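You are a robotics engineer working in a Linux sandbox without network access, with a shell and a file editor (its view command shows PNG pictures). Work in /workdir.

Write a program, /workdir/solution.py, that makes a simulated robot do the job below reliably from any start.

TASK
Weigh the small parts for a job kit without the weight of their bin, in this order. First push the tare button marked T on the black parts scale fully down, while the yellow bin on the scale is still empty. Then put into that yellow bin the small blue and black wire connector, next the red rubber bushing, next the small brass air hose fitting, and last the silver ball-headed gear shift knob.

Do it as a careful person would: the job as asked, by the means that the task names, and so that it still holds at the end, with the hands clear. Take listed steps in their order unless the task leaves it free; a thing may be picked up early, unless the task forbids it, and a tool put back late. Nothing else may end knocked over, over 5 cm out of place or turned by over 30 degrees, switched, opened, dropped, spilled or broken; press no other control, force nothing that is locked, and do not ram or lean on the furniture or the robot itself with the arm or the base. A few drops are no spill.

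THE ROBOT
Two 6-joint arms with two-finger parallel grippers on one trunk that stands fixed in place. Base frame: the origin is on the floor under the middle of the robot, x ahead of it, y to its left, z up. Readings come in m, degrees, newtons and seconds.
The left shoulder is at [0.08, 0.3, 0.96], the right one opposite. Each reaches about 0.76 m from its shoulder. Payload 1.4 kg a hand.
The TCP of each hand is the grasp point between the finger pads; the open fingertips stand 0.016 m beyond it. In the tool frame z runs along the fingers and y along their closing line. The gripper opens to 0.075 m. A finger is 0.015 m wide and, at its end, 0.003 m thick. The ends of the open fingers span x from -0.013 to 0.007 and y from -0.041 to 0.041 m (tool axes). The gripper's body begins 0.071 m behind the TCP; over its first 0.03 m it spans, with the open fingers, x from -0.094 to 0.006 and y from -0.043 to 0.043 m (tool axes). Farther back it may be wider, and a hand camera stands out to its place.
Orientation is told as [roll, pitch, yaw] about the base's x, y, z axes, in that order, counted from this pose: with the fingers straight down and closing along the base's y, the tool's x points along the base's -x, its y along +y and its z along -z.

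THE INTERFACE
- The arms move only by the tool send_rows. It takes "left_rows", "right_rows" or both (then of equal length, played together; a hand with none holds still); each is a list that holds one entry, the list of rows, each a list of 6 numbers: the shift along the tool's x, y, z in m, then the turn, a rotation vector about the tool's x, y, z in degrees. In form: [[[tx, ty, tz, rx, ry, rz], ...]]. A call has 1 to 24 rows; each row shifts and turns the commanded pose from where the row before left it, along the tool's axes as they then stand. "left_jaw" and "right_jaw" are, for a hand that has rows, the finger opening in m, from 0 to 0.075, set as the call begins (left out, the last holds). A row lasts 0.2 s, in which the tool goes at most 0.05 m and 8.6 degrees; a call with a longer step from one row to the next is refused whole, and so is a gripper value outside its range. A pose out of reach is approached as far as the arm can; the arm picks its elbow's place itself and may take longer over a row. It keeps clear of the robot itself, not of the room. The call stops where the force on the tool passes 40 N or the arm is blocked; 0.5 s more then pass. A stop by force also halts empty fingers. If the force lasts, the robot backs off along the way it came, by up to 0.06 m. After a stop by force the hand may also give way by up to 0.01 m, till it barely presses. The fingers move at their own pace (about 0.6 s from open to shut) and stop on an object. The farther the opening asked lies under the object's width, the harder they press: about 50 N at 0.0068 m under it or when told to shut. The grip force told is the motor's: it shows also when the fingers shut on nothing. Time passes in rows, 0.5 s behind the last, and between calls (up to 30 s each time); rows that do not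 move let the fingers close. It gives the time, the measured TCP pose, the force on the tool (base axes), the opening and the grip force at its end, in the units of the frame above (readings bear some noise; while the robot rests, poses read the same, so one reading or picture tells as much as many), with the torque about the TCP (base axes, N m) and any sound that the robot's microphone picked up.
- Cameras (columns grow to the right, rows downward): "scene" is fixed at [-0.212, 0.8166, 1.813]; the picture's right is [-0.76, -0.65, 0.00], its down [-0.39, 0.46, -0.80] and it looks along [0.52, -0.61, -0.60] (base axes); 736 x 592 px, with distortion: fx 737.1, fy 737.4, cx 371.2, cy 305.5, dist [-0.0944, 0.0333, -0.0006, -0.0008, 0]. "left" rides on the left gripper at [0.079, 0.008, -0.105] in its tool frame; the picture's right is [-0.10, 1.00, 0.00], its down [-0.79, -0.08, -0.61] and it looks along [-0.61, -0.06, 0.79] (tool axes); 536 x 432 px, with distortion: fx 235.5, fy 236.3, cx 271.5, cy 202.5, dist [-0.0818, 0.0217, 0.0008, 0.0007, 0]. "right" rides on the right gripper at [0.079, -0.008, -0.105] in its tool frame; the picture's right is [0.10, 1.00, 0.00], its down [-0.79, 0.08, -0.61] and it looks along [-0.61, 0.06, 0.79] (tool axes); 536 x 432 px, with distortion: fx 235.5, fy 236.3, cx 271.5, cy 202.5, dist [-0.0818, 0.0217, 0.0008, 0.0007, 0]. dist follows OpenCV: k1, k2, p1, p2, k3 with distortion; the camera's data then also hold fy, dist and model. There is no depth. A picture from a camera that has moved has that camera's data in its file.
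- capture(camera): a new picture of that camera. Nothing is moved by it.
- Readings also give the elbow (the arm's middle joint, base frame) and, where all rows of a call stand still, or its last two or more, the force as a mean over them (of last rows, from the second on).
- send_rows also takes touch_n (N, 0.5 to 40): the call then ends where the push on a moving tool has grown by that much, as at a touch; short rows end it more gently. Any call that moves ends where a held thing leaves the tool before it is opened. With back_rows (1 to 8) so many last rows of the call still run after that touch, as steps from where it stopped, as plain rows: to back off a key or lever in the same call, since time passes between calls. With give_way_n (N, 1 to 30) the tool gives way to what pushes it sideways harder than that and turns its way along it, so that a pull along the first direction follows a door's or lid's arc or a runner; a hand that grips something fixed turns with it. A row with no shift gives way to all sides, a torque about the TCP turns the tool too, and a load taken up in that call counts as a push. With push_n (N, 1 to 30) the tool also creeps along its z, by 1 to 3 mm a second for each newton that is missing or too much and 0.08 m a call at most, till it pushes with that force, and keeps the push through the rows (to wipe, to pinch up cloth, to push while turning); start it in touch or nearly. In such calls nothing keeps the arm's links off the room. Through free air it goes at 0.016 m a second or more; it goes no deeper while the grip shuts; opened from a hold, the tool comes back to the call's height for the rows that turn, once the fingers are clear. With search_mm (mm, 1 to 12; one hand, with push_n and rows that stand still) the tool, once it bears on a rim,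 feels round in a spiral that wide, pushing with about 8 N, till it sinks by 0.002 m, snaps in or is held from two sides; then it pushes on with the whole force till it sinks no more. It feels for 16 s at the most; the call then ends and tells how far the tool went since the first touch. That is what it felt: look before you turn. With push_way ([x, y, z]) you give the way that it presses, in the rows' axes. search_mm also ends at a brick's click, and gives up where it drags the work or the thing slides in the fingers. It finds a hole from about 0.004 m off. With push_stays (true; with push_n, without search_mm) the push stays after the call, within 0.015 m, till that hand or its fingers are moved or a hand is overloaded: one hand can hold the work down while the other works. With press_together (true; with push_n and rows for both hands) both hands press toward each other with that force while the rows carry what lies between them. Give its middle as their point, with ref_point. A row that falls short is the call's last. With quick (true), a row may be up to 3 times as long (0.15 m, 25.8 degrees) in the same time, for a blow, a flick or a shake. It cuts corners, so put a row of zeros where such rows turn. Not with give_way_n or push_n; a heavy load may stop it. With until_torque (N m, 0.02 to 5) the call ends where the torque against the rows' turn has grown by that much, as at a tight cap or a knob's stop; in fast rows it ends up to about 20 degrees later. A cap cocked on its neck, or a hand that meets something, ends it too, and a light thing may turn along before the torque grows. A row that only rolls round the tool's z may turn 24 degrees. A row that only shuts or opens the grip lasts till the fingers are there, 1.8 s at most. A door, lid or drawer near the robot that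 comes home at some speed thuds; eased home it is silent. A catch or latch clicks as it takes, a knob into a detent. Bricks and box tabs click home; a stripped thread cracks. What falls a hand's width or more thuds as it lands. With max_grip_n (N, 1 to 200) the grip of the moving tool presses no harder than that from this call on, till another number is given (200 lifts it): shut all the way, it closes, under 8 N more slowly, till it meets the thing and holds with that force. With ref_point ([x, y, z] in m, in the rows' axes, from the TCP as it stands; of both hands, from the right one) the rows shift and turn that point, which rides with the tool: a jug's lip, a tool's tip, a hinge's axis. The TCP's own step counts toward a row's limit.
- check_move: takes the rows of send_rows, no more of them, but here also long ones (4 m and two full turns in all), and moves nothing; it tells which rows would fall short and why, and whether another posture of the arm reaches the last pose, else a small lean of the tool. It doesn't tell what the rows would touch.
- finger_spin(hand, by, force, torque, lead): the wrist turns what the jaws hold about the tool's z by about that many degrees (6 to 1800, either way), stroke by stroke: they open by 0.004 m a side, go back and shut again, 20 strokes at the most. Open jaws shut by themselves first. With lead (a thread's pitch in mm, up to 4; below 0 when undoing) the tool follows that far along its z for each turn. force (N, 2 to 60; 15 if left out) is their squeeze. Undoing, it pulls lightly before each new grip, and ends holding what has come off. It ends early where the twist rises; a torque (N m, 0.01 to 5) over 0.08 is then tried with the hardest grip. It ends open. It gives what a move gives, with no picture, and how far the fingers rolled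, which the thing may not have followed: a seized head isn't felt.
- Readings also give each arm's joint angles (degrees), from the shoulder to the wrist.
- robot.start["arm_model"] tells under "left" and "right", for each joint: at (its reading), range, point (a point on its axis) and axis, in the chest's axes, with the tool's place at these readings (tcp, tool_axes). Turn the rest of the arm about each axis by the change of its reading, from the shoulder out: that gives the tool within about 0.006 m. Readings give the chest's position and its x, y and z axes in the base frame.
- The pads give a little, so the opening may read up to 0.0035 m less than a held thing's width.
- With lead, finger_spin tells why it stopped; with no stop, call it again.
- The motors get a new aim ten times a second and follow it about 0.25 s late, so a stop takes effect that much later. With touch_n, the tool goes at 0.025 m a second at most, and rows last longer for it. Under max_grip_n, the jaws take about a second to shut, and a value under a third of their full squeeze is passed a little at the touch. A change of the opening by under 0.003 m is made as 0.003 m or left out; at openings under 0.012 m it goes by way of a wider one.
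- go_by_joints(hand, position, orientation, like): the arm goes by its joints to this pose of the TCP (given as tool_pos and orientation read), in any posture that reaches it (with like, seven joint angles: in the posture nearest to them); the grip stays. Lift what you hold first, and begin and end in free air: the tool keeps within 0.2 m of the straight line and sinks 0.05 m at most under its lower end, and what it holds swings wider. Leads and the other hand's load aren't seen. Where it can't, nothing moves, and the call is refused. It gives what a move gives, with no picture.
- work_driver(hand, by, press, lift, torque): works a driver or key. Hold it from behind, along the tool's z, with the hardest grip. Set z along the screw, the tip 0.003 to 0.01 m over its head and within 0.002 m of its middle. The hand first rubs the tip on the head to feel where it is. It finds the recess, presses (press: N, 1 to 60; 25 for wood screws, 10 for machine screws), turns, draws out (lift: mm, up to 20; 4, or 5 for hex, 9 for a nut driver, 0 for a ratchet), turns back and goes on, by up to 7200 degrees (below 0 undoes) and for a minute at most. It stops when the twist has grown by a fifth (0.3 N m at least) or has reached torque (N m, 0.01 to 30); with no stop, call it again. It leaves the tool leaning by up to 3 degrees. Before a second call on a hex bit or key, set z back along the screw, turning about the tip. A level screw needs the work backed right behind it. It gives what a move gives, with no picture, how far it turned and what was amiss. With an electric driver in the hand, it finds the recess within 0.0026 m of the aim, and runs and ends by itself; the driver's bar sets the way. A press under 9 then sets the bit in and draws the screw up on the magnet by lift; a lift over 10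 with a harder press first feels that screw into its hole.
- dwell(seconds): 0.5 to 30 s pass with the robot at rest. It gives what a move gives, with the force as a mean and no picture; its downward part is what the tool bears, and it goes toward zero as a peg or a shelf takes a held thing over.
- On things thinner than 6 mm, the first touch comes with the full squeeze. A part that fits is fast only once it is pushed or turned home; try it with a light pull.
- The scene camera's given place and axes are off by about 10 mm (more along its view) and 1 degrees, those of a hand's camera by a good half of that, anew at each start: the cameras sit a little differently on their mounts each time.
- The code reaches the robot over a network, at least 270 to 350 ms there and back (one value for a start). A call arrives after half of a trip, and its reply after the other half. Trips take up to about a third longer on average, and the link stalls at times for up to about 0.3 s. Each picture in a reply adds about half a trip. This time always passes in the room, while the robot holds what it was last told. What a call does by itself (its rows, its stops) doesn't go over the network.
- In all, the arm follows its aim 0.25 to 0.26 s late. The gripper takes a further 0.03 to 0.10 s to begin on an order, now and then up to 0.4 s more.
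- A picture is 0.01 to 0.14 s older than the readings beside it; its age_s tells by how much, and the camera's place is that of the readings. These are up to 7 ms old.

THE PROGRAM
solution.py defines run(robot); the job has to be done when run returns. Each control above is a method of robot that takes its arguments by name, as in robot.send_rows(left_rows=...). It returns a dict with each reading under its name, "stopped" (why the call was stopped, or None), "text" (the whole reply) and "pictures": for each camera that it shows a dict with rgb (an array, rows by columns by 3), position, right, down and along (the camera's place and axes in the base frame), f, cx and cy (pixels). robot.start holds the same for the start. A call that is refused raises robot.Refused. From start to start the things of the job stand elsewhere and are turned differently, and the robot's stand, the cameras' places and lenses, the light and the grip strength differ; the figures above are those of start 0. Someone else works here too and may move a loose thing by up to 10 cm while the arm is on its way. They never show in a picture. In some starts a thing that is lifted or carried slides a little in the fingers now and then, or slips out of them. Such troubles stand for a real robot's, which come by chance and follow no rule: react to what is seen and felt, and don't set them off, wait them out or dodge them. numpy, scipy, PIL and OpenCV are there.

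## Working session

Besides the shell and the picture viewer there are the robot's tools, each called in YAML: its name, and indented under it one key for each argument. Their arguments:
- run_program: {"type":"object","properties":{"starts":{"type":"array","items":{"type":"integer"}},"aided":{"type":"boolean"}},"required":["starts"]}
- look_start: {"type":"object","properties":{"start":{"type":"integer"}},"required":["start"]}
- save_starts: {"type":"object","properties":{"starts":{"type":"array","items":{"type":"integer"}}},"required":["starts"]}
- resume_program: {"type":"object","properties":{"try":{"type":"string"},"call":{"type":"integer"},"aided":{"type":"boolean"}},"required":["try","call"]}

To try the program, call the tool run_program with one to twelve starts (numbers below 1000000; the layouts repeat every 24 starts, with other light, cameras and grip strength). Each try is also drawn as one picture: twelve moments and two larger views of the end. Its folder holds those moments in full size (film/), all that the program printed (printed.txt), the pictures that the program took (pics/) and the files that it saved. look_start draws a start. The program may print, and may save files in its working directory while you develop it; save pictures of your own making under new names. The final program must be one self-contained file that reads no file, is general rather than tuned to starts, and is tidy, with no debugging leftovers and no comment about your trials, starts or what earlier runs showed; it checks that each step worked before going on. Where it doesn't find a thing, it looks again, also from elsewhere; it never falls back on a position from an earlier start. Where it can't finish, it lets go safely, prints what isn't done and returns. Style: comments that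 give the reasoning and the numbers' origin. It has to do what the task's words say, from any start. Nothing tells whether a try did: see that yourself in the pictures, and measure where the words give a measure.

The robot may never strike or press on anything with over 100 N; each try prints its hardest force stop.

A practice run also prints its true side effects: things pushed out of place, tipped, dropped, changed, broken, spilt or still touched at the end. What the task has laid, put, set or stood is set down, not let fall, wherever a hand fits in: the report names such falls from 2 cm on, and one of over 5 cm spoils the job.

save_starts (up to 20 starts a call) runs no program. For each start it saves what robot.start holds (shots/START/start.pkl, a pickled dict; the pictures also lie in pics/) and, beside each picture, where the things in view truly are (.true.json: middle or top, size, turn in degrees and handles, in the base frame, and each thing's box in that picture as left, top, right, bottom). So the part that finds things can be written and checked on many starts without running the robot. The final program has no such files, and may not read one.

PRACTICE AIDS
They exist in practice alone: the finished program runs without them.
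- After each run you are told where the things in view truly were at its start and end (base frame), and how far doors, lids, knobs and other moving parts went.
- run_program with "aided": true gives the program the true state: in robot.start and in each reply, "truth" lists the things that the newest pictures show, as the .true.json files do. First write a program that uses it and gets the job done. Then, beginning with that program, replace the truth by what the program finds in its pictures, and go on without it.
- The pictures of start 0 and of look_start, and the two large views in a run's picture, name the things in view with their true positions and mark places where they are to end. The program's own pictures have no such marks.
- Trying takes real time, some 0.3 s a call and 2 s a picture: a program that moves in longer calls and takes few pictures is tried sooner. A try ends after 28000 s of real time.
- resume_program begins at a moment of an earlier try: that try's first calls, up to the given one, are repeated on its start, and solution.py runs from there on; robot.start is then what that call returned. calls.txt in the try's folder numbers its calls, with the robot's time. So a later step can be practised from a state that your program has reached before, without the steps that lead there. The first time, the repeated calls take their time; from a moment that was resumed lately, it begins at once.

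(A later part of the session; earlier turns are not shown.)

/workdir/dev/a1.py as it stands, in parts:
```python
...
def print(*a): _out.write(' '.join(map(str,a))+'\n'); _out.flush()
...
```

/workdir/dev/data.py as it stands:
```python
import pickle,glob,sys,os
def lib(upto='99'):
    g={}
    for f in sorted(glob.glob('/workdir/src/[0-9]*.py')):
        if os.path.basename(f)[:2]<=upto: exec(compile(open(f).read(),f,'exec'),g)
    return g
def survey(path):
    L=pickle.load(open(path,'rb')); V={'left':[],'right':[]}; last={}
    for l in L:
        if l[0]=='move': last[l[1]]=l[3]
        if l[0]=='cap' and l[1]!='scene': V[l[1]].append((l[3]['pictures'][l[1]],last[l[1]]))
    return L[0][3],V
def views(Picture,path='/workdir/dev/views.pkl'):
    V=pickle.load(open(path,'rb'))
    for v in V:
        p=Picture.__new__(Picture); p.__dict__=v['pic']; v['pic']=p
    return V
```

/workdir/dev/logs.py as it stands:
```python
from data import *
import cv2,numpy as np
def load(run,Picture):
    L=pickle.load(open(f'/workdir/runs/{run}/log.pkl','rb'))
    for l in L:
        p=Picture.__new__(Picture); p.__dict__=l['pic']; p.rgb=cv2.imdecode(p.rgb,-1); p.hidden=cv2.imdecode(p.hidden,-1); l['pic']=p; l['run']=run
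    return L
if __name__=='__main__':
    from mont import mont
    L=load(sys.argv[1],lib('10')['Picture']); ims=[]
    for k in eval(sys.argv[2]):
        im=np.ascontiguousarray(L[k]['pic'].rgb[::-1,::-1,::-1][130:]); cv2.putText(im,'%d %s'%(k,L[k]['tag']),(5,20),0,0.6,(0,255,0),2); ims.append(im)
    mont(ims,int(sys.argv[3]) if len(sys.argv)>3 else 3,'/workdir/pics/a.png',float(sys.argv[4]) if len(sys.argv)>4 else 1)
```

run_program:
  starts: [65,64,27,29,31,25,34,36]
  aided: true

```text
start 65: the program ran to its end; ended at 389 s after 178 calls; force stops 0; side effects: none; picture: runs/012_start65/film.png
truly, at the start (base frame, m): parts scale tare button middle [0.494, -0.015, 0.949], slid to -0.0 (shut 0.0, open 0.002); wire connector middle [0.533, -0.128, 0.947], turned -104.0 degrees; parts bin middle [0.598, 0.04, 0.986], turned 180.0 degrees; sway bar bushing middle [0.623, -0.164, 0.943], turned -127.0 degrees; air fitting middle [0.483, 0.298, 0.949], turned -112.0 degrees; shift knob middle [0.661, 0.182, 0.947], turned 114.0 degrees; onboard air compressor middle [0.67, -0.312, 0.984], turned -170.0 degrees; wheel cleaner bottle middle [0.577, 0.513, 1.042], turned -120.0 degrees; parts scale middle [0.58, 0.04, 0.939], turned -90.0 degrees; vacuum floor nozzle middle [0.694, 0.218, 0.673], turned -90.0 degrees
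truly, at the end (base frame, m): parts scale tare button middle [0.494, -0.015, 0.949], slid to -0.0 (shut 0.0, open 0.002); wire connector middle [0.6, -0.022, 0.968], turned -21.0 degrees; parts bin middle [0.589, 0.021, 0.985], turned 179.0 degrees; sway bar bushing middle [0.606, 0.019, 0.964], turned -108.0 degrees; air fitting middle [0.589, 0.08, 0.959], turned -152.0 degrees; shift knob middle [0.571, 0.055, 0.968], turned 126.0 degrees; onboard air compressor middle [0.67, -0.312, 0.984], turned -170.0 degrees; wheel cleaner bottle middle [0.577, 0.513, 1.042], turned -120.0 degrees; parts scale middle [0.58, 0.04, 0.939], turned -90.0 degrees; bench grinder switch middle [0.759, 0.315, 0.961], turned to -0.0 degrees (shut 0.0, open 50.0); sunglasses middle [0.745, -0.16, 0.95], turned -180.0 degrees; race number card middle [0.653, 0.008, 0.93], its own corners [[0.539, -0.044, 0.931], [0.735, -0.086, 0.93], [0.766, 0.06, 0.93], [0.571, 0.103, 0.93]], 100% lying open; compressor bracket middle [0.689, -0.594, 0.974], turned -165.0 degrees; bench grinder stone middle [0.845, 0.18, 1.045], turned to 0.0 degrees (shut 0.0, open 360.0)
truly, parts that move: parts scale tare button slides from 0 (shut) to 2 (open) mm: -0 at the start, -0 to 2 on the way, -0 at the end; bench grinder switch turns from 0 (shut) to 50 (open) degrees: -0 at the start, -0 to -0 on the way, -0 at the end; bench grinder stone turns from 0 (shut) to 360 (open) degrees: 0 at the start, 0 to 0 on the way, 0 at the end; shop vacuum switch turns from 0 (shut) to 50 (open) degrees: -0 at the start, -0 to -0 on the way, -0 at the end; bench grinder wire wheel turns from 0 (shut) to 360 (open) degrees: 0 at the start, 0 to 0 on the way, 0 at the end

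start 64: the program ran to its end; ended at 308 s after 141 calls; force stops 0; side effects: shift knob was let fall 2 cm into its place; picture: runs/012_start64/film.png
truly, at the start (base frame, m): parts scale tare button middle [0.544, -0.115, 0.949], slid to -0.0 (shut 0.0, open 0.002); wire connector middle [0.548, -0.188, 0.947], turned 79.0 degrees; parts bin middle [0.648, -0.06, 0.986], turned 180.0 degrees; sway bar bushing middle [0.581, -0.26, 0.943], turned -4.0 degrees; air fitting middle [0.621, 0.214, 0.949], turned -32.0 degrees; shift knob middle [0.697, 0.096, 0.947], turned -79.0 degrees; wheel cleaner bottle middle [0.627, 0.413, 1.042], turned -120.0 degrees; onboard air compressor middle [0.72, -0.412, 0.984], turned -170.0 degrees; parts scale middle [0.63, -0.06, 0.939], turned -90.0 degrees; race number card middle [0.703, -0.092, 0.93], its own corners [[0.589, -0.144, 0.931], [0.785, -0.186, 0.93], [0.816, -0.04, 0.93], [0.621, 0.003, 0.93]], 100% lying open; shop vacuum switch middle [0.632, -0.075, 0.677], turned to -0.0 degrees (shut 0.0, open 50.0); sunglasses middle [0.795, -0.26, 0.95], turned -180.0 degrees; bench grinder switch middle [0.809, 0.215, 0.961], turned to -0.0 degrees (shut 0.0, open 50.0); vacuum floor nozzle middle [0.744, 0.118, 0.673], turned -90.0 degrees
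truly, at the end (base frame, m): parts scale tare button middle [0.544, -0.115, 0.949], slid to -0.0 (shut 0.0, open 0.002); wire connector middle [0.64, -0.1, 0.968], turned 60.0 degrees; parts bin middle [0.648, -0.06, 0.985], turned -180.0 degrees; sway bar bushing middle [0.671, -0.057, 0.964], turned -1.0 degrees; air fitting middle [0.681, -0.019, 0.97], turned -67.0 degrees; shift knob middle [0.651, -0.006, 0.968], turned -147.0 degrees; wheel cleaner bottle middle [0.627, 0.413, 1.042], turned -120.0 degrees; onboard air compressor middle [0.72, -0.412, 0.984], turned -170.0 degrees; parts scale middle [0.63, -0.06, 0.939], turned -90.0 degrees; race number card middle [0.703, -0.092, 0.93], its own corners [[0.589, -0.144, 0.931], [0.785, -0.186, 0.93], [0.816, -0.04, 0.93], [0.621, 0.003, 0.93]], 100% lying open; sunglasses middle [0.795, -0.26, 0.95], turned -180.0 degrees; bench grinder switch middle [0.809, 0.215, 0.961], turned to -0.0 degrees (shut 0.0, open 50.0)
truly, parts that move: parts scale tare button slides from 0 (shut) to 2 (open) mm: -0 at the start, -0 to 2 on the way, -0 at the end; shop vacuum switch turns from 0 (shut) to 50 (open) degrees: -0 at the start, -0 to -0 on the way, -0 at the end; bench grinder switch turns from 0 (shut) to 50 (open) degrees: -0 at the start, -0 to -0 on the way, -0 at the end; bench vise jaw slides from 0 (shut) to 90 (open) mm: 30 at the start, 30 to 30 on the way, 30 at the end; bench vise screw handle turns from -1800 (shut) to 3600 (open) degrees: -0 at the start, -0 to -0 on the way, -0 at the end; bench grinder stone turns from 0 (shut) to 360 (open) degrees: 0 at the start, 0 to 0 on the way, 0 at the end; bench grinder wire wheel turns from 0 (shut) to 360 (open) degrees: 0 at the start, 0 to 0 on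 the way, 0 at the end

start 27: the program ran to its end; ended at 253 s after 118 calls; force stops 0; side effects: none; picture: runs/012_start27/film.png
truly, at the start (base frame, m): parts scale tare button middle [0.544, -0.165, 0.949], slid to -0.0 (shut 0.0, open 0.002); wire connector middle [0.586, -0.305, 0.947], turned 121.0 degrees; parts bin middle [0.648, -0.11, 0.986], turned 180.0 degrees; sway bar bushing middle [0.685, -0.326, 0.943], turned 128.0 degrees; air fitting middle [0.616, 0.201, 0.949], turned 133.0 degrees; shift knob middle [0.71, 0.053, 0.947], turned 7.0 degrees; wheel cleaner bottle middle [0.627, 0.363, 1.042], turned -120.0 degrees; parts scale middle [0.63, -0.11, 0.939], turned -90.0 degrees; bench vise screw handle middle [0.461, 0.62, 0.94], turned to -0.0 degrees (shut -1800.0, open 3600.0); race number card middle [0.703, -0.142, 0.93], its own corners [[0.589, -0.194, 0.931], [0.785, -0.236, 0.93], [0.816, -0.09, 0.93], [0.621, -0.047, 0.93]], 100% lying open; onboard air compressor middle [0.72, -0.462, 0.984], turned -170.0 degrees; shop vacuum switch middle [0.632, -0.125, 0.677], turned to -0.0 degrees (shut 0.0, open 50.0); sunglasses middle [0.795, -0.31, 0.95], turned -180.0 degrees; bench grinder switch middle [0.809, 0.165, 0.961], turned to -0.0 degrees (shut 0.0, open 50.0)
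truly, at the end (base frame, m): parts scale tare button middle [0.544, -0.165, 0.949], slid to -0.0 (shut 0.0, open 0.002); wire connector middle [0.669, -0.166, 0.968], turned 128.0 degrees; parts bin middle [0.648, -0.11, 0.985], turned -180.0 degrees; sway bar bushing middle [0.664, -0.087, 0.964], turned 153.0 degrees; air fitting middle [0.654, -0.05, 0.97], turned 44.0 degrees; shift knob middle [0.642, -0.114, 0.965], turned -48.0 degrees; wheel cleaner bottle middle [0.627, 0.363, 1.042], turned -120.0 degrees; parts scale middle [0.63, -0.11, 0.939], turned -90.0 degrees; onboard air compressor middle [0.72, -0.462, 0.984], turned -170.0 degrees; race number card middle [0.703, -0.142, 0.93], its own corners [[0.589, -0.194, 0.931], [0.785, -0.236, 0.93], [0.816, -0.09, 0.93], [0.621, -0.047, 0.93]], 100% lying open; sunglasses middle [0.795, -0.31, 0.95], turned -180.0 degrees; bench grinder switch middle [0.809, 0.165, 0.961], turned to -0.0 degrees (shut 0.0, open 50.0)
truly, parts that move: parts scale tare button slides from 0 (shut) to 2 (open) mm: -0 at the start, -0 to 2 on the way, -0 at the end; bench vise screw handle turns from -1800 (shut) to 3600 (open) degrees: -0 at the start, -0 to -0 on the way, -0 at the end; shop vacuum switch turns from 0 (shut) to 50 (open) degrees: -0 at the start, -0 to -0 on the way, -0 at the end; bench grinder switch turns from 0 (shut) to 50 (open) degrees: -0 at the start, -0 to -0 on the way, -0 at the end; bench vise jaw slides from 0 (shut) to 90 (open) mm: 30 at the start, 30 to 30 on the way, 30 at the end; bench grinder stone turns from 0 (shut) to 360 (open) degrees: 0 at the start, 0 to 0 on the way, 0 at the end; bench grinder wire wheel turns from 0 (shut) to 360 (open) degrees: 0 at the start, 0 to 0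 on the way, 0 at the end

start 29: the program ran to its end; ended at 264 s after 121 calls; force stops 0; side effects: none; picture: runs/012_start29/film.png
truly, at the start (base frame, m): parts scale tare button middle [0.544, -0.115, 0.949], slid to -0.0 (shut 0.0, open 0.002); wire connector middle [0.541, -0.208, 0.947], turned -35.0 degrees; parts bin middle [0.648, -0.06, 0.986], turned 180.0 degrees; sway bar bushing middle [0.646, -0.275, 0.943], turned 42.0 degrees; air fitting middle [0.587, 0.184, 0.949], turned -125.0 degrees; shift knob middle [0.701, 0.081, 0.947], turned 43.0 degrees; wheel cleaner bottle middle [0.627, 0.413, 1.042], turned -120.0 degrees; onboard air compressor middle [0.72, -0.412, 0.984], turned -170.0 degrees; parts scale middle [0.63, -0.06, 0.939], turned -90.0 degrees; race number card middle [0.703, -0.092, 0.93], its own corners [[0.589, -0.144, 0.931], [0.785, -0.186, 0.93], [0.816, -0.04, 0.93], [0.621, 0.003, 0.93]], 100% lying open; shop vacuum switch middle [0.632, -0.075, 0.677], turned to -0.0 degrees (shut 0.0, open 50.0); sunglasses middle [0.795, -0.26, 0.95], turned -180.0 degrees; bench vise jaw middle [0.55, 0.67, 1.014], slid to 0.03 (shut 0.0, open 0.09); bench grinder switch middle [0.809, 0.215, 0.961], turned to -0.0 degrees (shut 0.0, open 50.0); vacuum floor nozzle middle [0.744, 0.118, 0.673], turned -90.0 degrees
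truly, at the end (base frame, m): parts scale tare button middle [0.544, -0.115, 0.949], slid to -0.0 (shut 0.0, open 0.002); wire connector middle [0.652, -0.093, 0.968], turned -17.0 degrees; parts bin middle [0.647, -0.059, 0.985], turned 180.0 degrees; sway bar bushing middle [0.66, -0.055, 0.964], turned 62.0 degrees; air fitting middle [0.674, -0.021, 0.97], turned -180.0 degrees; shift knob middle [0.65, -0.018, 0.968], turned 44.0 degrees; wheel cleaner bottle middle [0.627, 0.413, 1.042], turned -120.0 degrees; onboard air compressor middle [0.72, -0.412, 0.984], turned -170.0 degrees; parts scale middle [0.63, -0.06, 0.939], turned -90.0 degrees; race number card middle [0.703, -0.092, 0.93], its own corners [[0.589, -0.144, 0.931], [0.785, -0.186, 0.93], [0.816, -0.04, 0.93], [0.621, 0.003, 0.93]], 100% lying open; bench vise jaw middle [0.55, 0.67, 1.014], slid to 0.03 (shut 0.0, open 0.09); sunglasses middle [0.795, -0.26, 0.95], turned -180.0 degrees; bench grinder switch middle [0.809, 0.215, 0.961], turned to -0.0 degrees (shut 0.0, open 50.0)
truly, parts that move: parts scale tare button slides from 0 (shut) to 2 (open) mm: -0 at the start, -0 to 2 on the way, -0 at the end; shop vacuum switch turns from 0 (shut) to 50 (open) degrees: -0 at the start, -0 to -0 on the way, -0 at the end; bench vise jaw slides from 0 (shut) to 90 (open) mm: 30 at the start, 30 to 30 on the way, 30 at the end; bench grinder switch turns from 0 (shut) to 50 (open) degrees: -0 at the start, -0 to -0 on the way, -0 at the end; bench vise screw handle turns from -1800 (shut) to 3600 (open) degrees: -0 at the start, -0 to -0 on the way, -0 at the end; bench grinder stone turns from 0 (shut) to 360 (open) degrees: 0 at the start, 0 to 0 on the way, 0 at the end; bench grinder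 wire wheel turns from 0 (shut) to 360 (open) degrees: 0 at the start, 0 to 0 on the way, 0 at the end

start 31: the program ran to its end; ended at 265 s after 120 calls; force stops 0; side effects: none; picture: runs/012_start31/film.png
truly, at the start (base frame, m): parts scale tare button middle [0.494, -0.115, 0.949], slid to -0.0 (shut 0.0, open 0.002); wire connector middle [0.531, -0.265, 0.947], turned 78.0 degrees; parts bin middle [0.598, -0.06, 0.986], turned 180.0 degrees; sway bar bushing middle [0.591, -0.216, 0.943], turned 101.0 degrees; air fitting middle [0.634, 0.228, 0.949], turned 17.0 degrees; shift knob middle [0.627, 0.091, 0.947], turned 26.0 degrees; wheel cleaner bottle middle [0.577, 0.413, 1.042], turned -120.0 degrees; parts scale middle [0.58, -0.06, 0.939], turned -90.0 degrees; onboard air compressor middle [0.67, -0.412, 0.984], turned -170.0 degrees; bench vise screw handle middle [0.411, 0.67, 0.94], turned to -0.0 degrees (shut -1800.0, open 3600.0); race number card middle [0.653, -0.092, 0.93], its own corners [[0.539, -0.144, 0.931], [0.735, -0.186, 0.93], [0.766, -0.04, 0.93], [0.571, 0.003, 0.93]], 100% lying open; shop vacuum switch middle [0.582, -0.075, 0.677], turned to -0.0 degrees (shut 0.0, open 50.0); bench vise jaw middle [0.5, 0.67, 1.014], slid to 0.03 (shut 0.0, open 0.09); sunglasses middle [0.745, -0.26, 0.95], turned -180.0 degrees
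truly, at the end (base frame, m): parts scale tare button middle [0.494, -0.115, 0.949], slid to -0.0 (shut 0.0, open 0.002); wire connector middle [0.613, -0.102, 0.968], turned 78.0 degrees; parts bin middle [0.598, -0.06, 0.985], turned -180.0 degrees; sway bar bushing middle [0.608, -0.024, 0.964], turned 122.0 degrees; air fitting middle [0.632, -0.059, 0.97], turned 9.0 degrees; shift knob middle [0.582, -0.017, 0.968], turned 49.0 degrees; wheel cleaner bottle middle [0.577, 0.413, 1.042], turned -120.0 degrees; onboard air compressor middle [0.67, -0.412, 0.984], turned -170.0 degrees; parts scale middle [0.58, -0.06, 0.939], turned -90.0 degrees; race number card middle [0.653, -0.092, 0.93], its own corners [[0.539, -0.144, 0.931], [0.735, -0.186, 0.93], [0.766, -0.04, 0.93], [0.571, 0.003, 0.93]], 100% lying open; sunglasses middle [0.745, -0.26, 0.95], turned -180.0 degrees; bench grinder switch middle [0.759, 0.215, 0.961], turned to -0.0 degrees (shut 0.0, open 50.0); bench vise jaw middle [0.5, 0.67, 1.014], slid to 0.03 (shut 0.0, open 0.09); bench vise screw handle middle [0.411, 0.67, 0.94], turned to -0.0 degrees (shut -1800.0, open 3600.0); bench grinder wire wheel middle [0.845, 0.35, 1.045], turned to 0.0 degrees (shut 0.0, open 360.0)
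truly, parts that move: parts scale tare button slides from 0 (shut) to 2 (open) mm: -0 at the start, -0 to 2 on the way, -0 at the end; bench vise screw handle turns from -1800 (shut) to 3600 (open) degrees: -0 at the start, -0 to -0 on the way, -0 at the end; shop vacuum switch turns from 0 (shut) to 50 (open) degrees: -0 at the start, -0 to -0 on the way, -0 at the end; bench vise jaw slides from 0 (shut) to 90 (open) mm: 30 at the start, 30 to 30 on the way, 30 at the end; bench grinder switch turns from 0 (shut) to 50 (open) degrees: -0 at the start, -0 to -0 on the way, -0 at the end; bench grinder wire wheel turns from 0 (shut) to 360 (open) degrees: 0 at the start, 0 to 0 on the way, 0 at the end; bench grinder stone turns from 0 (shut) to 360 (open) degrees: 0 at the start, 0 to 0 on the way, 0 at the end

start 25: the program ran to its end; ended at 293 s after 130 calls; force stops 0; side effects: none; picture: runs/012_start25/film.png
truly, at the start (base frame, m): parts scale tare button middle [0.544, -0.065, 0.949], slid to -0.0 (shut 0.0, open 0.002); wire connector middle [0.561, -0.149, 0.947], turned -93.0 degrees; parts bin middle [0.648, -0.01, 0.986], turned 180.0 degrees; sway bar bushing middle [0.598, -0.217, 0.943], turned 153.0 degrees; air fitting middle [0.68, 0.138, 0.949], turned -171.0 degrees; shift knob middle [0.545, 0.164, 0.947], turned 78.0 degrees; wheel cleaner bottle middle [0.627, 0.463, 1.042], turned -120.0 degrees; onboard air compressor middle [0.72, -0.362, 0.984], turned -170.0 degrees; parts scale middle [0.63, -0.01, 0.939], turned -90.0 degrees; race number card middle [0.703, -0.042, 0.93], its own corners [[0.589, -0.094, 0.931], [0.785, -0.136, 0.93], [0.816, 0.01, 0.93], [0.621, 0.053, 0.93]], 100% lying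 open; sunglasses middle [0.795, -0.21, 0.95], turned -180.0 degrees; shop vacuum switch middle [0.632, -0.025, 0.677], turned to -0.0 degrees (shut 0.0, open 50.0); bench grinder switch middle [0.809, 0.265, 0.961], turned to -0.0 degrees (shut 0.0, open 50.0); vacuum floor nozzle middle [0.744, 0.168, 0.673], turned -90.0 degrees; bench vise screw handle middle [0.461, 0.72, 0.94], turned to -0.0 degrees (shut -1800.0, open 3600.0)
truly, at the end (base frame, m): parts scale tare button middle [0.544, -0.065, 0.949], slid to -0.0 (shut 0.0, open 0.002); wire connector middle [0.683, -0.034, 0.968], turned -79.0 degrees; parts bin middle [0.648, -0.01, 0.985], turned 180.0 degrees; sway bar bushing middle [0.659, -0.021, 0.972], turned -176.0 degrees; air fitting middle [0.681, 0.031, 0.97], turned 147.0 degrees; shift knob middle [0.646, 0.023, 0.968], turned 54.0 degrees; wheel cleaner bottle middle [0.627, 0.463, 1.042], turned -120.0 degrees; onboard air compressor middle [0.72, -0.362, 0.984], turned -170.0 degrees; parts scale middle [0.63, -0.01, 0.939], turned -90.0 degrees; bench grinder switch middle [0.809, 0.265, 0.961], turned to -0.0 degrees (shut 0.0, open 50.0); sunglasses middle [0.795, -0.21, 0.95], turned -180.0 degrees; race number card middle [0.703, -0.042, 0.93], its own corners [[0.589, -0.094, 0.931], [0.785, -0.136, 0.93], [0.816, 0.01, 0.93], [0.621, 0.053, 0.93]], 100% lying open
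truly, parts that move: parts scale tare button slides from 0 (shut) to 2 (open) mm: -0 at the start, -0 to 2 on the way, -0 at the end; shop vacuum switch turns from 0 (shut) to 50 (open) degrees: -0 at the start, -0 to -0 on the way, -0 at the end; bench grinder switch turns from 0 (shut) to 50 (open) degrees: -0 at the start, -0 to -0 on the way, -0 at the end; bench vise screw handle turns from -1800 (shut) to 3600 (open) degrees: -0 at the start, -0 to -0 on the way, -0 at the end; bench grinder stone turns from 0 (shut) to 360 (open) degrees: 0 at the start, 0 to 0 on the way, 0 at the end; bench grinder wire wheel turns from 0 (shut) to 360 (open) degrees: 0 at the start, 0 to 0 on the way, 0 at the end

start 34: the program ran to its end; ended at 256 s after 121 calls; force stops 0; side effects: none; picture: runs/012_start34/film.png
truly, at the start (base frame, m): parts scale tare button middle [0.544, -0.115, 0.949], slid to -0.0 (shut 0.0, open 0.002); wire connector middle [0.657, -0.291, 0.947], turned 126.0 degrees; parts bin middle [0.648, -0.06, 0.986], turned 180.0 degrees; sway bar bushing middle [0.56, -0.222, 0.943], turned 43.0 degrees; air fitting middle [0.519, 0.211, 0.949], turned 146.0 degrees; shift knob middle [0.54, 0.081, 0.947], turned 152.0 degrees; wheel cleaner bottle middle [0.627, 0.413, 1.042], turned -120.0 degrees; onboard air compressor middle [0.72, -0.412, 0.984], turned -170.0 degrees; parts scale middle [0.63, -0.06, 0.939], turned -90.0 degrees; race number card middle [0.703, -0.092, 0.93], its own corners [[0.589, -0.144, 0.931], [0.785, -0.186, 0.93], [0.816, -0.04, 0.93], [0.621, 0.003, 0.93]], 100% lying open; bench vise screw handle middle [0.461, 0.67, 0.94], turned to -0.0 degrees (shut -1800.0, open 3600.0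); sunglasses middle [0.795, -0.26, 0.95], turned -180.0 degrees; bench vise jaw middle [0.55, 0.67, 1.014], slid to 0.03 (shut 0.0, open 0.09); bench grinder switch middle [0.809, 0.215, 0.961], turned to -0.0 degrees (shut 0.0, open 50.0); vacuum floor nozzle middle [0.744, 0.118, 0.673], turned -90.0 degrees
truly, at the end (base frame, m): parts scale tare button middle [0.544, -0.115, 0.949], slid to -0.0 (shut 0.0, open 0.002); wire connector middle [0.675, -0.106, 0.968], turned 111.0 degrees; parts bin middle [0.648, -0.06, 0.985], turned 180.0 degrees; sway bar bushing middle [0.664, -0.031, 0.964], turned 62.0 degrees; air fitting middle [0.667, 0.011, 0.97], turned 82.0 degrees; shift knob middle [0.639, -0.055, 0.968], turned 152.0 degrees; wheel cleaner bottle middle [0.627, 0.413, 1.042], turned -120.0 degrees; onboard air compressor middle [0.72, -0.412, 0.984], turned -170.0 degrees; parts scale middle [0.63, -0.06, 0.939], turned -90.0 degrees; race number card middle [0.703, -0.092, 0.93], its own corners [[0.589, -0.144, 0.931], [0.785, -0.186, 0.93], [0.816, -0.04, 0.93], [0.621, 0.003, 0.93]], 100% lying open; bench vise jaw middle [0.55, 0.67, 1.014], slid to 0.03 (shut 0.0, open 0.09); bench vise screw handle middle [0.461, 0.67, 0.94], turned to -0.0 degrees (shut -1800.0, open 3600.0); sunglasses middle [0.795, -0.26, 0.95], turned -180.0 degrees; bench grinder switch middle [0.809, 0.215, 0.961], turned to -0.0 degrees (shut 0.0, open 50.0)
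truly, parts that move: parts scale tare button slides from 0 (shut) to 2 (open) mm: -0 at the start, -0 to 2 on the way, -0 at the end; bench vise screw handle turns from -1800 (shut) to 3600 (open) degrees: -0 at the start, -0 to -0 on the way, -0 at the end; bench vise jaw slides from 0 (shut) to 90 (open) mm: 30 at the start, 30 to 30 on the way, 30 at the end; bench grinder switch turns from 0 (shut) to 50 (open) degrees: -0 at the start, -0 to -0 on the way, -0 at the end; bench grinder stone turns from 0 (shut) to 360 (open) degrees: 0 at the start, 0 to 0 on the way, 0 at the end; shop vacuum switch turns from 0 (shut) to 50 (open) degrees: -0 at the start, -0 to -0 on the way, -0 at the end; bench grinder wire wheel turns from 0 (shut) to 360 (open) degrees: 0 at the start, 0 to 0 on the way, 0 at the end

start 36: the program ran to its end; ended at 266 s after 117 calls; force stops 0; side effects: none; picture: runs/012_start36/film.png
truly, at the start (base frame, m): parts scale tare button middle [0.494, -0.115, 0.949], slid to -0.0 (shut 0.0, open 0.002); wire connector middle [0.497, -0.275, 0.947], turned -147.0 degrees; parts bin middle [0.598, -0.06, 0.986], turned 180.0 degrees; sway bar bushing middle [0.615, -0.271, 0.943], turned 118.0 degrees; air fitting middle [0.616, 0.131, 0.949], turned 89.0 degrees; shift knob middle [0.632, 0.069, 0.947], turned -166.0 degrees; wheel cleaner bottle middle [0.577, 0.413, 1.042], turned -120.0 degrees; parts scale middle [0.58, -0.06, 0.939], turned -90.0 degrees; onboard air compressor middle [0.67, -0.412, 0.984], turned -170.0 degrees; race number card middle [0.653, -0.092, 0.93], its own corners [[0.539, -0.144, 0.931], [0.735, -0.186, 0.93], [0.766, -0.04, 0.93], [0.571, 0.003, 0.93]], 100% lying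 open; shop vacuum switch middle [0.582, -0.075, 0.677], turned to -0.0 degrees (shut 0.0, open 50.0); sunglasses middle [0.745, -0.26, 0.95], turned -180.0 degrees
truly, at the end (base frame, m): parts scale tare button middle [0.494, -0.115, 0.949], slid to -0.0 (shut 0.0, open 0.002); wire connector middle [0.613, -0.072, 0.968], turned -52.0 degrees; parts bin middle [0.598, -0.06, 0.985], turned 180.0 degrees; sway bar bushing middle [0.58, -0.092, 0.968], turned 124.0 degrees; air fitting middle [0.617, -0.048, 0.97], turned 112.0 degrees; shift knob middle [0.581, -0.018, 0.968], turned 138.0 degrees; onboard air compressor middle [0.67, -0.412, 0.984], turned -170.0 degrees; parts scale middle [0.58, -0.06, 0.939], turned -90.0 degrees; race number card middle [0.653, -0.092, 0.93], its own corners [[0.539, -0.144, 0.931], [0.735, -0.186, 0.93], [0.766, -0.04, 0.93], [0.571, 0.003, 0.93]], 100% lying open; sunglasses middle [0.745, -0.26, 0.95], turned -180.0 degrees; bench grinder switch middle [0.759, 0.215, 0.961], turned to -0.0 degrees (shut 0.0, open 50.0); bench grinder wire wheel middle [0.845, 0.35, 1.045], turned to 0.0 degrees (shut 0.0, open 360.0)
truly, parts that move: parts scale tare button slides from 0 (shut) to 2 (open) mm: -0 at the start, -0 to 2 on the way, -0 at the end; shop vacuum switch turns from 0 (shut) to 50 (open) degrees: -0 at the start, -0 to -0 on the way, -0 at the end; bench grinder switch turns from 0 (shut) to 50 (open) degrees: -0 at the start, -0 to -0 on the way, -0 at the end; bench grinder wire wheel turns from 0 (shut) to 360 (open) degrees: 0 at the start, 0 to 0 on the way, 0 at the end; bench vise jaw slides from 0 (shut) to 90 (open) mm: 30 at the start, 30 to 30 on the way, 30 at the end; bench vise screw handle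 turns from -1800 (shut) to 3600 (open) degrees: -0 at the start, -0 to -0 on the way, -0 at the end; bench grinder stone turns from 0 (shut) to 360 (open) degrees: 0 at the start, 0 to 0 on the way, 0 at the end
```

```bash
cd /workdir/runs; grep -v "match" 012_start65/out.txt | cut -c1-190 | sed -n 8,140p
```

```text
  seek shift knob [66, 138, -1] yaw 116 tilt 0 pic 1 truth [63, 142, -1] yaw 114 tilt 0
  seek wire connector [-64, -171, -2] yaw -99 tilt 0 pic 0 truth [-65, -168, -1] yaw -104 tilt 0
  seek rubber bushing [24, -204, -5] yaw -68 tilt 0 pic 2 truth [25, -204, -5] yaw -127 tilt 0
  seek air fitting [-114, 259, 1] yaw -65 tilt 0 pic 1 truth [-115, 258, 1] yaw -112 tilt 0
   look 4 left look_from  
   panel ([-104, -55, 3], 48, True)
   look 5 right press  
   panel ([-105, -55, 3], 46, True)
   look 6 right press  
   panel ([-105, -55, 3], 46, True)
  pressed right [0, 2, 0] [3.3, 2.7, 9.2]
   look 7 right tare  
   panel ([-105, -55, 3], 28, True)
LOCATE wire connector clock 56.7
   look 8 right look_from connector 
  seek wire connector [-64, -170, -2] yaw -103 tilt 0 pic 8 truth [-65, -168, -1] yaw -104 tilt 0
  located [-64, -171, -2] yaw -101 tilt 0 truth [-65, -168, -1] yaw -104 tilt 0
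  plan price 6.6 w8 open32 right h-13 t20 r13 room18 cpu 10
   look 9 right grip connector 
   aim 0.85 [0, 1, 0]
   look 10 right grip connector 
   aim 0.86 [0, 0, 0]
   lower 0 err [0, 1, 0] [0, 0, 0] lag [1, 0, -3]
  gripped 0.007 48.0
  set down right h44 t48 r-25 room10 [1, -48, 34] yaw -14 tilt 34 fall 19
   look 11 right set_down connector 
   lower 0.0 err [0, -1, 2] [0, 0, 0] lag [0, 1, -3]
   look 12 right look_from connector 
   panel ([-104, -55, 3], 39, True)
   change 2.02
  seek wire connector [12, -47, 19] yaw -17 tilt 0 pic 12 truth [9, -48, 20] yaw -21 tilt 0
LOCATE rubber bushing clock 111.3
   look 13 right look_from bushing 
  seek rubber bushing [25, -205, -5] yaw -74 tilt 0 pic 13 truth [25, -204, -5] yaw -127 tilt 0
  located [25, -204, -5] yaw -66 tilt 0 truth [25, -204, -5] yaw -127 tilt 0
  plan price 5.0 w33 open57 right h-2 t45 r-1 room36 cpu 3
   look 14 right grip bushing 
   aim 0.95 [0, 0, 0]
   look 15 right grip bushing 
   aim 0.92 [0, 0, 0]
   lower 0 err [0, 1, 0] [0, 0, 0] lag [1, 1, -5]
  gripped 0.0269 31.0
  set down right h19 t52 r10 room10 [15, -11, 31] yaw -51 tilt 11 fall 14
   look 16 right set_down bushing 
   lower 0.0 err [-1, -1, -3] [0, 0, 0] lag [2, 1, -4]
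   look 17 right look_from bushing 
   panel ([-104, -55, 3], 40, True)
   change 1.50
  seek rubber bushing [16, -3, 16] yaw -64 tilt 0 pic 17 truth [16, -4, 17] yaw -107 tilt 0
LOCATE air fitting clock 159.9
   look 18 left look_from fitting 
  seek air fitting [-113, 258, 1] yaw -75 tilt 0 pic 18 truth [-115, 258, 1] yaw -112 tilt 0
  located [-114, 259, 1] yaw -79 tilt 0 truth [-115, 258, 1] yaw -112 tilt 0
  plan price 2.7 w12 open36 left h-23 t8 r16 room19 cpu 16
   look 19 left grip fitting nobin
   aim 0.87 [-2, 1, -1]
   look 20 left grip fitting nobin
   aim 0.89 [-1, 0, -1]
   lower 0 err [0, 0, 1] [0, 0, 0] lag [-2, 1, -5]
  gripped 0.0156 26.9
  set down left h-13 t40 r-23 room20 [19, 45, 25] yaw -33 tilt 34 fall 10
   look 21 left set_down fitting 
   lower 0.0 err [1, 0, 2] [0, 0, 0] lag [0, -1, -6]
   look 22 left look_from fitting 
   panel ([-104, -49, 3], 40, True)
   change 0.83
  seek air fitting [-3, 57, 11] yaw -42 tilt 97 pic 22 truth [-2, 51, 11] yaw -142 tilt 96
LOCATE shift knob clock 219.6
   look 23 left look_from knob 
  seek shift knob [61, 142, -1] yaw 113 tilt 0 pic 23 truth [63, 142, -1] yaw 114 tilt 0
  located [62, 141, -1] yaw 113 tilt 0 truth [63, 142, -1] yaw 114 tilt 0
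  plan price 6.2 w32 open44 left h-21 t50 r-1 room35 cpu 4
   NEAR rest 4
   NEAR rest 11
   look 24 left grip knob 
   aim 0.81 [1, 0, 2]
   NEAR rest 8
   look 25 left grip knob 
   aim 0.60 [0, 0, 1]
   NEAR rest 7
   NEAR rest 7
   lower 0 err [0, 1, -10] [0, 1, 0] lag [1, 3, -18]
   !! 242 stopped in row 1 (left hand): the held thing left the tool; the commanded pose is now the measured one []
  GRIP FAILED stopped in row 1 (left hand): the held thing left the tool; the commanded pose is now the measured one
   NEAR rest 0
LOCATE shift knob clock 244.7
   NEAR rest 0
   NEAR rest 2
   look 26 left look_from knob 
  seek shift knob [67, 149, -1] yaw 106 tilt 0 pic 26 truth [64, 149, -1] yaw 112 tilt 0
  located [62, 144, -1] yaw 117 tilt 0 truth [64, 149, -1] yaw 112 tilt 0
  plan price 7.8 w32 open56 left h-19 t50 r0 room36 cpu 5
   NEAR rest 3
   NEAR rest 6
   look 27 left grip knob 
   aim 0.82 [3, 3, 3]
   NEAR rest 4
   look 28 left grip knob nobin
   aim 0.46 [0, 0, -1]
   NEAR rest 2
   NEAR rest 5
   lower 0 err [2, 2, -12] [0, 0, 0] lag [7, 6, -20]
   !! 269 stopped in row 1 (left hand): the held thing left the tool; the commanded pose is now the measured one []
  GRIP FAILED stopped in row 1 (left hand): the held thing left the tool; the commanded pose is now the measured one
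   NEAR rest 0
LOCATE shift knob clock 272.1
   NEAR rest 0
   NEAR rest 0
   look 29 left look_from knob nobin
  seek shift knob [65, 147, -1] yaw 106 tilt 0 pic 29 truth [71, 163, -1] yaw 113 tilt 0
  located [65, 148, -1] yaw 107 tilt 0 truth [71, 163, -1] yaw 113 tilt 0
  plan price 9.9 w32 open56 left h-20 t50 r-1 room36 cpu 4
  plan None cpu 0
   NEAR rest 2
   NEAR rest 7
   look 30 left grip knob nobin
   aim 0.75 [0, 0, 1]
   NEAR rest 6
   look 31 left grip knob nobin
   aim 0.53 [0, 0, 1]
   NEAR rest 4
   NEAR rest 4
   lower 0 err [0, 1, -12] [0, 1, 0] lag [3, 0, -19]
  gripped 0.0314 26.3
  set down left h-39 t44 r-37 room29 [-15, 45, 29] yaw 115 tilt 27 fall 11
   NEAR rest 10
   look 32 left set_down knob nobin
  CARRY FAILED the bin is no longer where it was seen at [-22, 53, 93] yaw 115 tilt 25
  set down left h-19 t50 r0 room34 [66, 148, 1] yaw 107 tilt 0 fall -17
   NEAR rest 8
   look 33 left set_down knob nobin
   NEAR rest 2
   NEAR rest 4
```

```bash
cd /workdir/runs; grep -E "!!|NEAR|FAILED|Trace" 012*/out.txt | cut -c1-220; for r in 012*; do echo $r $(grep -c "look" $r/out.txt) looks $(grep -c LOCATE $r/out.txt) locates; cat $r/printed.txt; done
```

```text
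012_start25/out.txt:  GRIP FAILED the part is no longer where it was seen
012_start34/out.txt:   NEAR compr 13
012_start34/out.txt:   NEAR compr 6
012_start34/out.txt:   NEAR compr 5
012_start64/out.txt:  GRIP FAILED the jaws shut on nothing
012_start65/out.txt:   NEAR rest 4
012_start65/out.txt:   NEAR rest 11
012_start65/out.txt:   NEAR rest 8
012_start65/out.txt:   NEAR rest 7
012_start65/out.txt:   NEAR rest 7
012_start65/out.txt:   !! 242 stopped in row 1 (left hand): the held thing left the tool; the commanded pose is now the measured one []
012_start65/out.txt:  GRIP FAILED stopped in row 1 (left hand): the held thing left the tool; the commanded pose is now the measured one
012_start65/out.txt:   NEAR rest 0
012_start65/out.txt:   NEAR rest 0
012_start65/out.txt:   NEAR rest 2
012_start65/out.txt:   NEAR rest 3
012_start65/out.txt:   NEAR rest 6
012_start65/out.txt:   NEAR rest 4
012_start65/out.txt:   NEAR rest 2
012_start65/out.txt:   NEAR rest 5
012_start65/out.txt:   !! 269 stopped in row 1 (left hand): the held thing left the tool; the commanded pose is now the measured one []
012_start65/out.txt:  GRIP FAILED stopped in row 1 (left hand): the held thing left the tool; the commanded pose is now the measured one
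012_start65/out.txt:   NEAR rest 0
012_start65/out.txt:   NEAR rest 0
012_start65/out.txt:   NEAR rest 0
012_start65/out.txt:   NEAR rest 2
012_start65/out.txt:   NEAR rest 7
012_start65/out.txt:   NEAR rest 6
012_start65/out.txt:   NEAR rest 4
012_start65/out.txt:   NEAR rest 4
012_start65/out.txt:   NEAR rest 10
012_start65/out.txt:  CARRY FAILED the bin is no longer where it was seen at [-22, 53, 93] yaw 115 tilt 25
012_start65/out.txt:   NEAR rest 8
012_start65/out.txt:   NEAR rest 2
012_start65/out.txt:   NEAR rest 4
012_start65/out.txt:   NEAR rest 4
012_start65/out.txt:   NEAR rest 5
012_start65/out.txt:   NEAR rest 1
012_start65/out.txt:   NEAR rest 4
012_start65/out.txt:   NEAR rest 3
012_start65/out.txt:   NEAR rest 6
012_start65/out.txt:   NEAR rest 6
012_start65/out.txt:   NEAR rest 6
012_start65/out.txt:   NEAR rest 8
012_start65/out.txt:   NEAR rest 4
012_start25 31 looks 5 locates
012_start27 28 looks 4 locates
012_start29 30 looks 4 locates
012_start31 28 looks 4 locates
012_start34 29 looks 4 locates
012_start36 28 looks 4 locates
012_start64 35 looks 5 locates
012_start65 41 looks 7 locates
```

```bash
cd /workdir/runs; grep -v "match\|NEAR" 012_start65/out.txt | cut -c1-190 | tail -28; cd ../dev; python logs.py 012_start65 "[21,22,23,24,25,26,28,29,31]" 3 0.9; python - <<'EOF'
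from data import *; globals().update(lib('10'))
from logs import load
for k,l in enumerate(load('012_start65',Picture)):
    if k>=20: t=l['truth']; print(k,l['tag'],t['parts bin']['centre'],t['parts bin']['yaw'],t['shift knob']['centre'],l['opening'])
EOF
```

```text
  set down left h-19 t50 r0 room34 [66, 148, 1] yaw 107 tilt 0 fall -17
   look 33 left set_down knob nobin
   lower 0.0 err [0, -1, -1] [0, 0, 0] lag [5, -2, 2]
   look 34 left look_from knob 
   panel ([-94, -39, 3], 40, True)
   change 0.09
   look 35 left look_from knob 
  seek shift knob [74, 163, -1] yaw 111 tilt 0 pic 35 truth [71, 163, -1] yaw 112 tilt 0
LOCATE shift knob clock 333.3
   look 36 left look_from knob 
  seek shift knob [72, 164, -1] yaw 107 tilt 0 pic 36 truth [71, 163, -1] yaw 112 tilt 0
  located [71, 163, -1] yaw 109 tilt 0 truth [71, 163, -1] yaw 112 tilt 0
  plan price 10.4 w32 open56 left h0 t47 r9 room26 cpu 4
  plan None cpu 0
   look 37 left grip knob 
   aim 0.89 [0, 0, 1]
   look 38 left grip knob nobin
   aim 0.77 [-1, -2, -2]
   lower 0 err [0, 1, -1] [0, 0, 0] lag [2, 0, -4]
  gripped 0.0331 26.7
  set down left h-26 t36 r-36 room15 [-14, 48, 29] yaw 122 tilt 31 fall 11
   look 39 left set_down knob 
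   lower 0.0 err [0, 0, -3] [0, 0, 0] lag [4, -3, 0]
   look 40 left look_from knob 
   panel ([-95, -37, 3], 48, True)
   change 2.62
  seek shift knob [-19, 33, 20] yaw 128 tilt 0 pic 40 truth [-19, 34, 20] yaw 126 tilt 0
END 389.3 bin [0.589, 0.021, 0.985] 179.0
20 grip fitting [0.598, 0.04, 0.986] 180.0 [0.661, 0.182, 0.947] 0.036
21 set_down fitting [0.598, 0.04, 0.986] 180.0 [0.661, 0.182, 0.947] 0.0156
22 look_from fitting [0.598, 0.04, 0.986] 180.0 [0.661, 0.182, 0.947] 0.0749
23 look_from knob [0.598, 0.04, 0.986] 180.0 [0.661, 0.182, 0.947] 0.0749
24 grip knob [0.598, 0.04, 0.986] 180.0 [0.661, 0.182, 0.947] 0.0439
25 grip knob [0.598, 0.04, 0.986] 180.0 [0.661, 0.182, 0.947] 0.0439
26 look_from knob [0.595, 0.033, 0.986] 179.0 [0.662, 0.181, 0.947] 0.0746
27 grip knob [0.595, 0.033, 0.986] 179.0 [0.662, 0.181, 0.947] 0.0557
28 grip knob [0.595, 0.033, 0.986] 179.0 [0.662, 0.181, 0.947] 0.0557
29 look_from knob [0.589, 0.021, 0.986] 179.0 [0.663, 0.183, 0.947] 0.0749
30 grip knob [0.589, 0.021, 0.986] 179.0 [0.663, 0.183, 0.947] 0.0559
31 grip knob [0.589, 0.021, 0.986] 179.0 [0.663, 0.183, 0.947] 0.0559
32 set_down knob [0.589, 0.021, 0.986] 179.0 [0.573, 0.089, 1.035] 0.0314
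33 set_down knob [0.589, 0.021, 0.986] 179.0 [0.653, 0.182, 1.004] 0.0314
34 look_from knob [0.589, 0.021, 0.986] 179.0 [0.663, 0.183, 0.947] 0.0744
35 look_from knob [0.589, 0.021, 0.986] 179.0 [0.663, 0.183, 0.947] 0.0744
36 look_from knob [0.589, 0.021, 0.986] 179.0 [0.663, 0.183, 0.947] 0.0744
37 grip knob [0.589, 0.021, 0.986] 179.0 [0.663, 0.183, 0.947] 0.0557
38 grip knob [0.589, 0.021, 0.986] 179.0 [0.663, 0.183, 0.947] 0.0557
39 set_down knob [0.589, 0.021, 0.986] 179.0 [0.566, 0.083, 1.051] 0.0331
40 look_from knob [0.589, 0.021, 0.985] 179.0 [0.571, 0.055, 0.968] 0.0749
```

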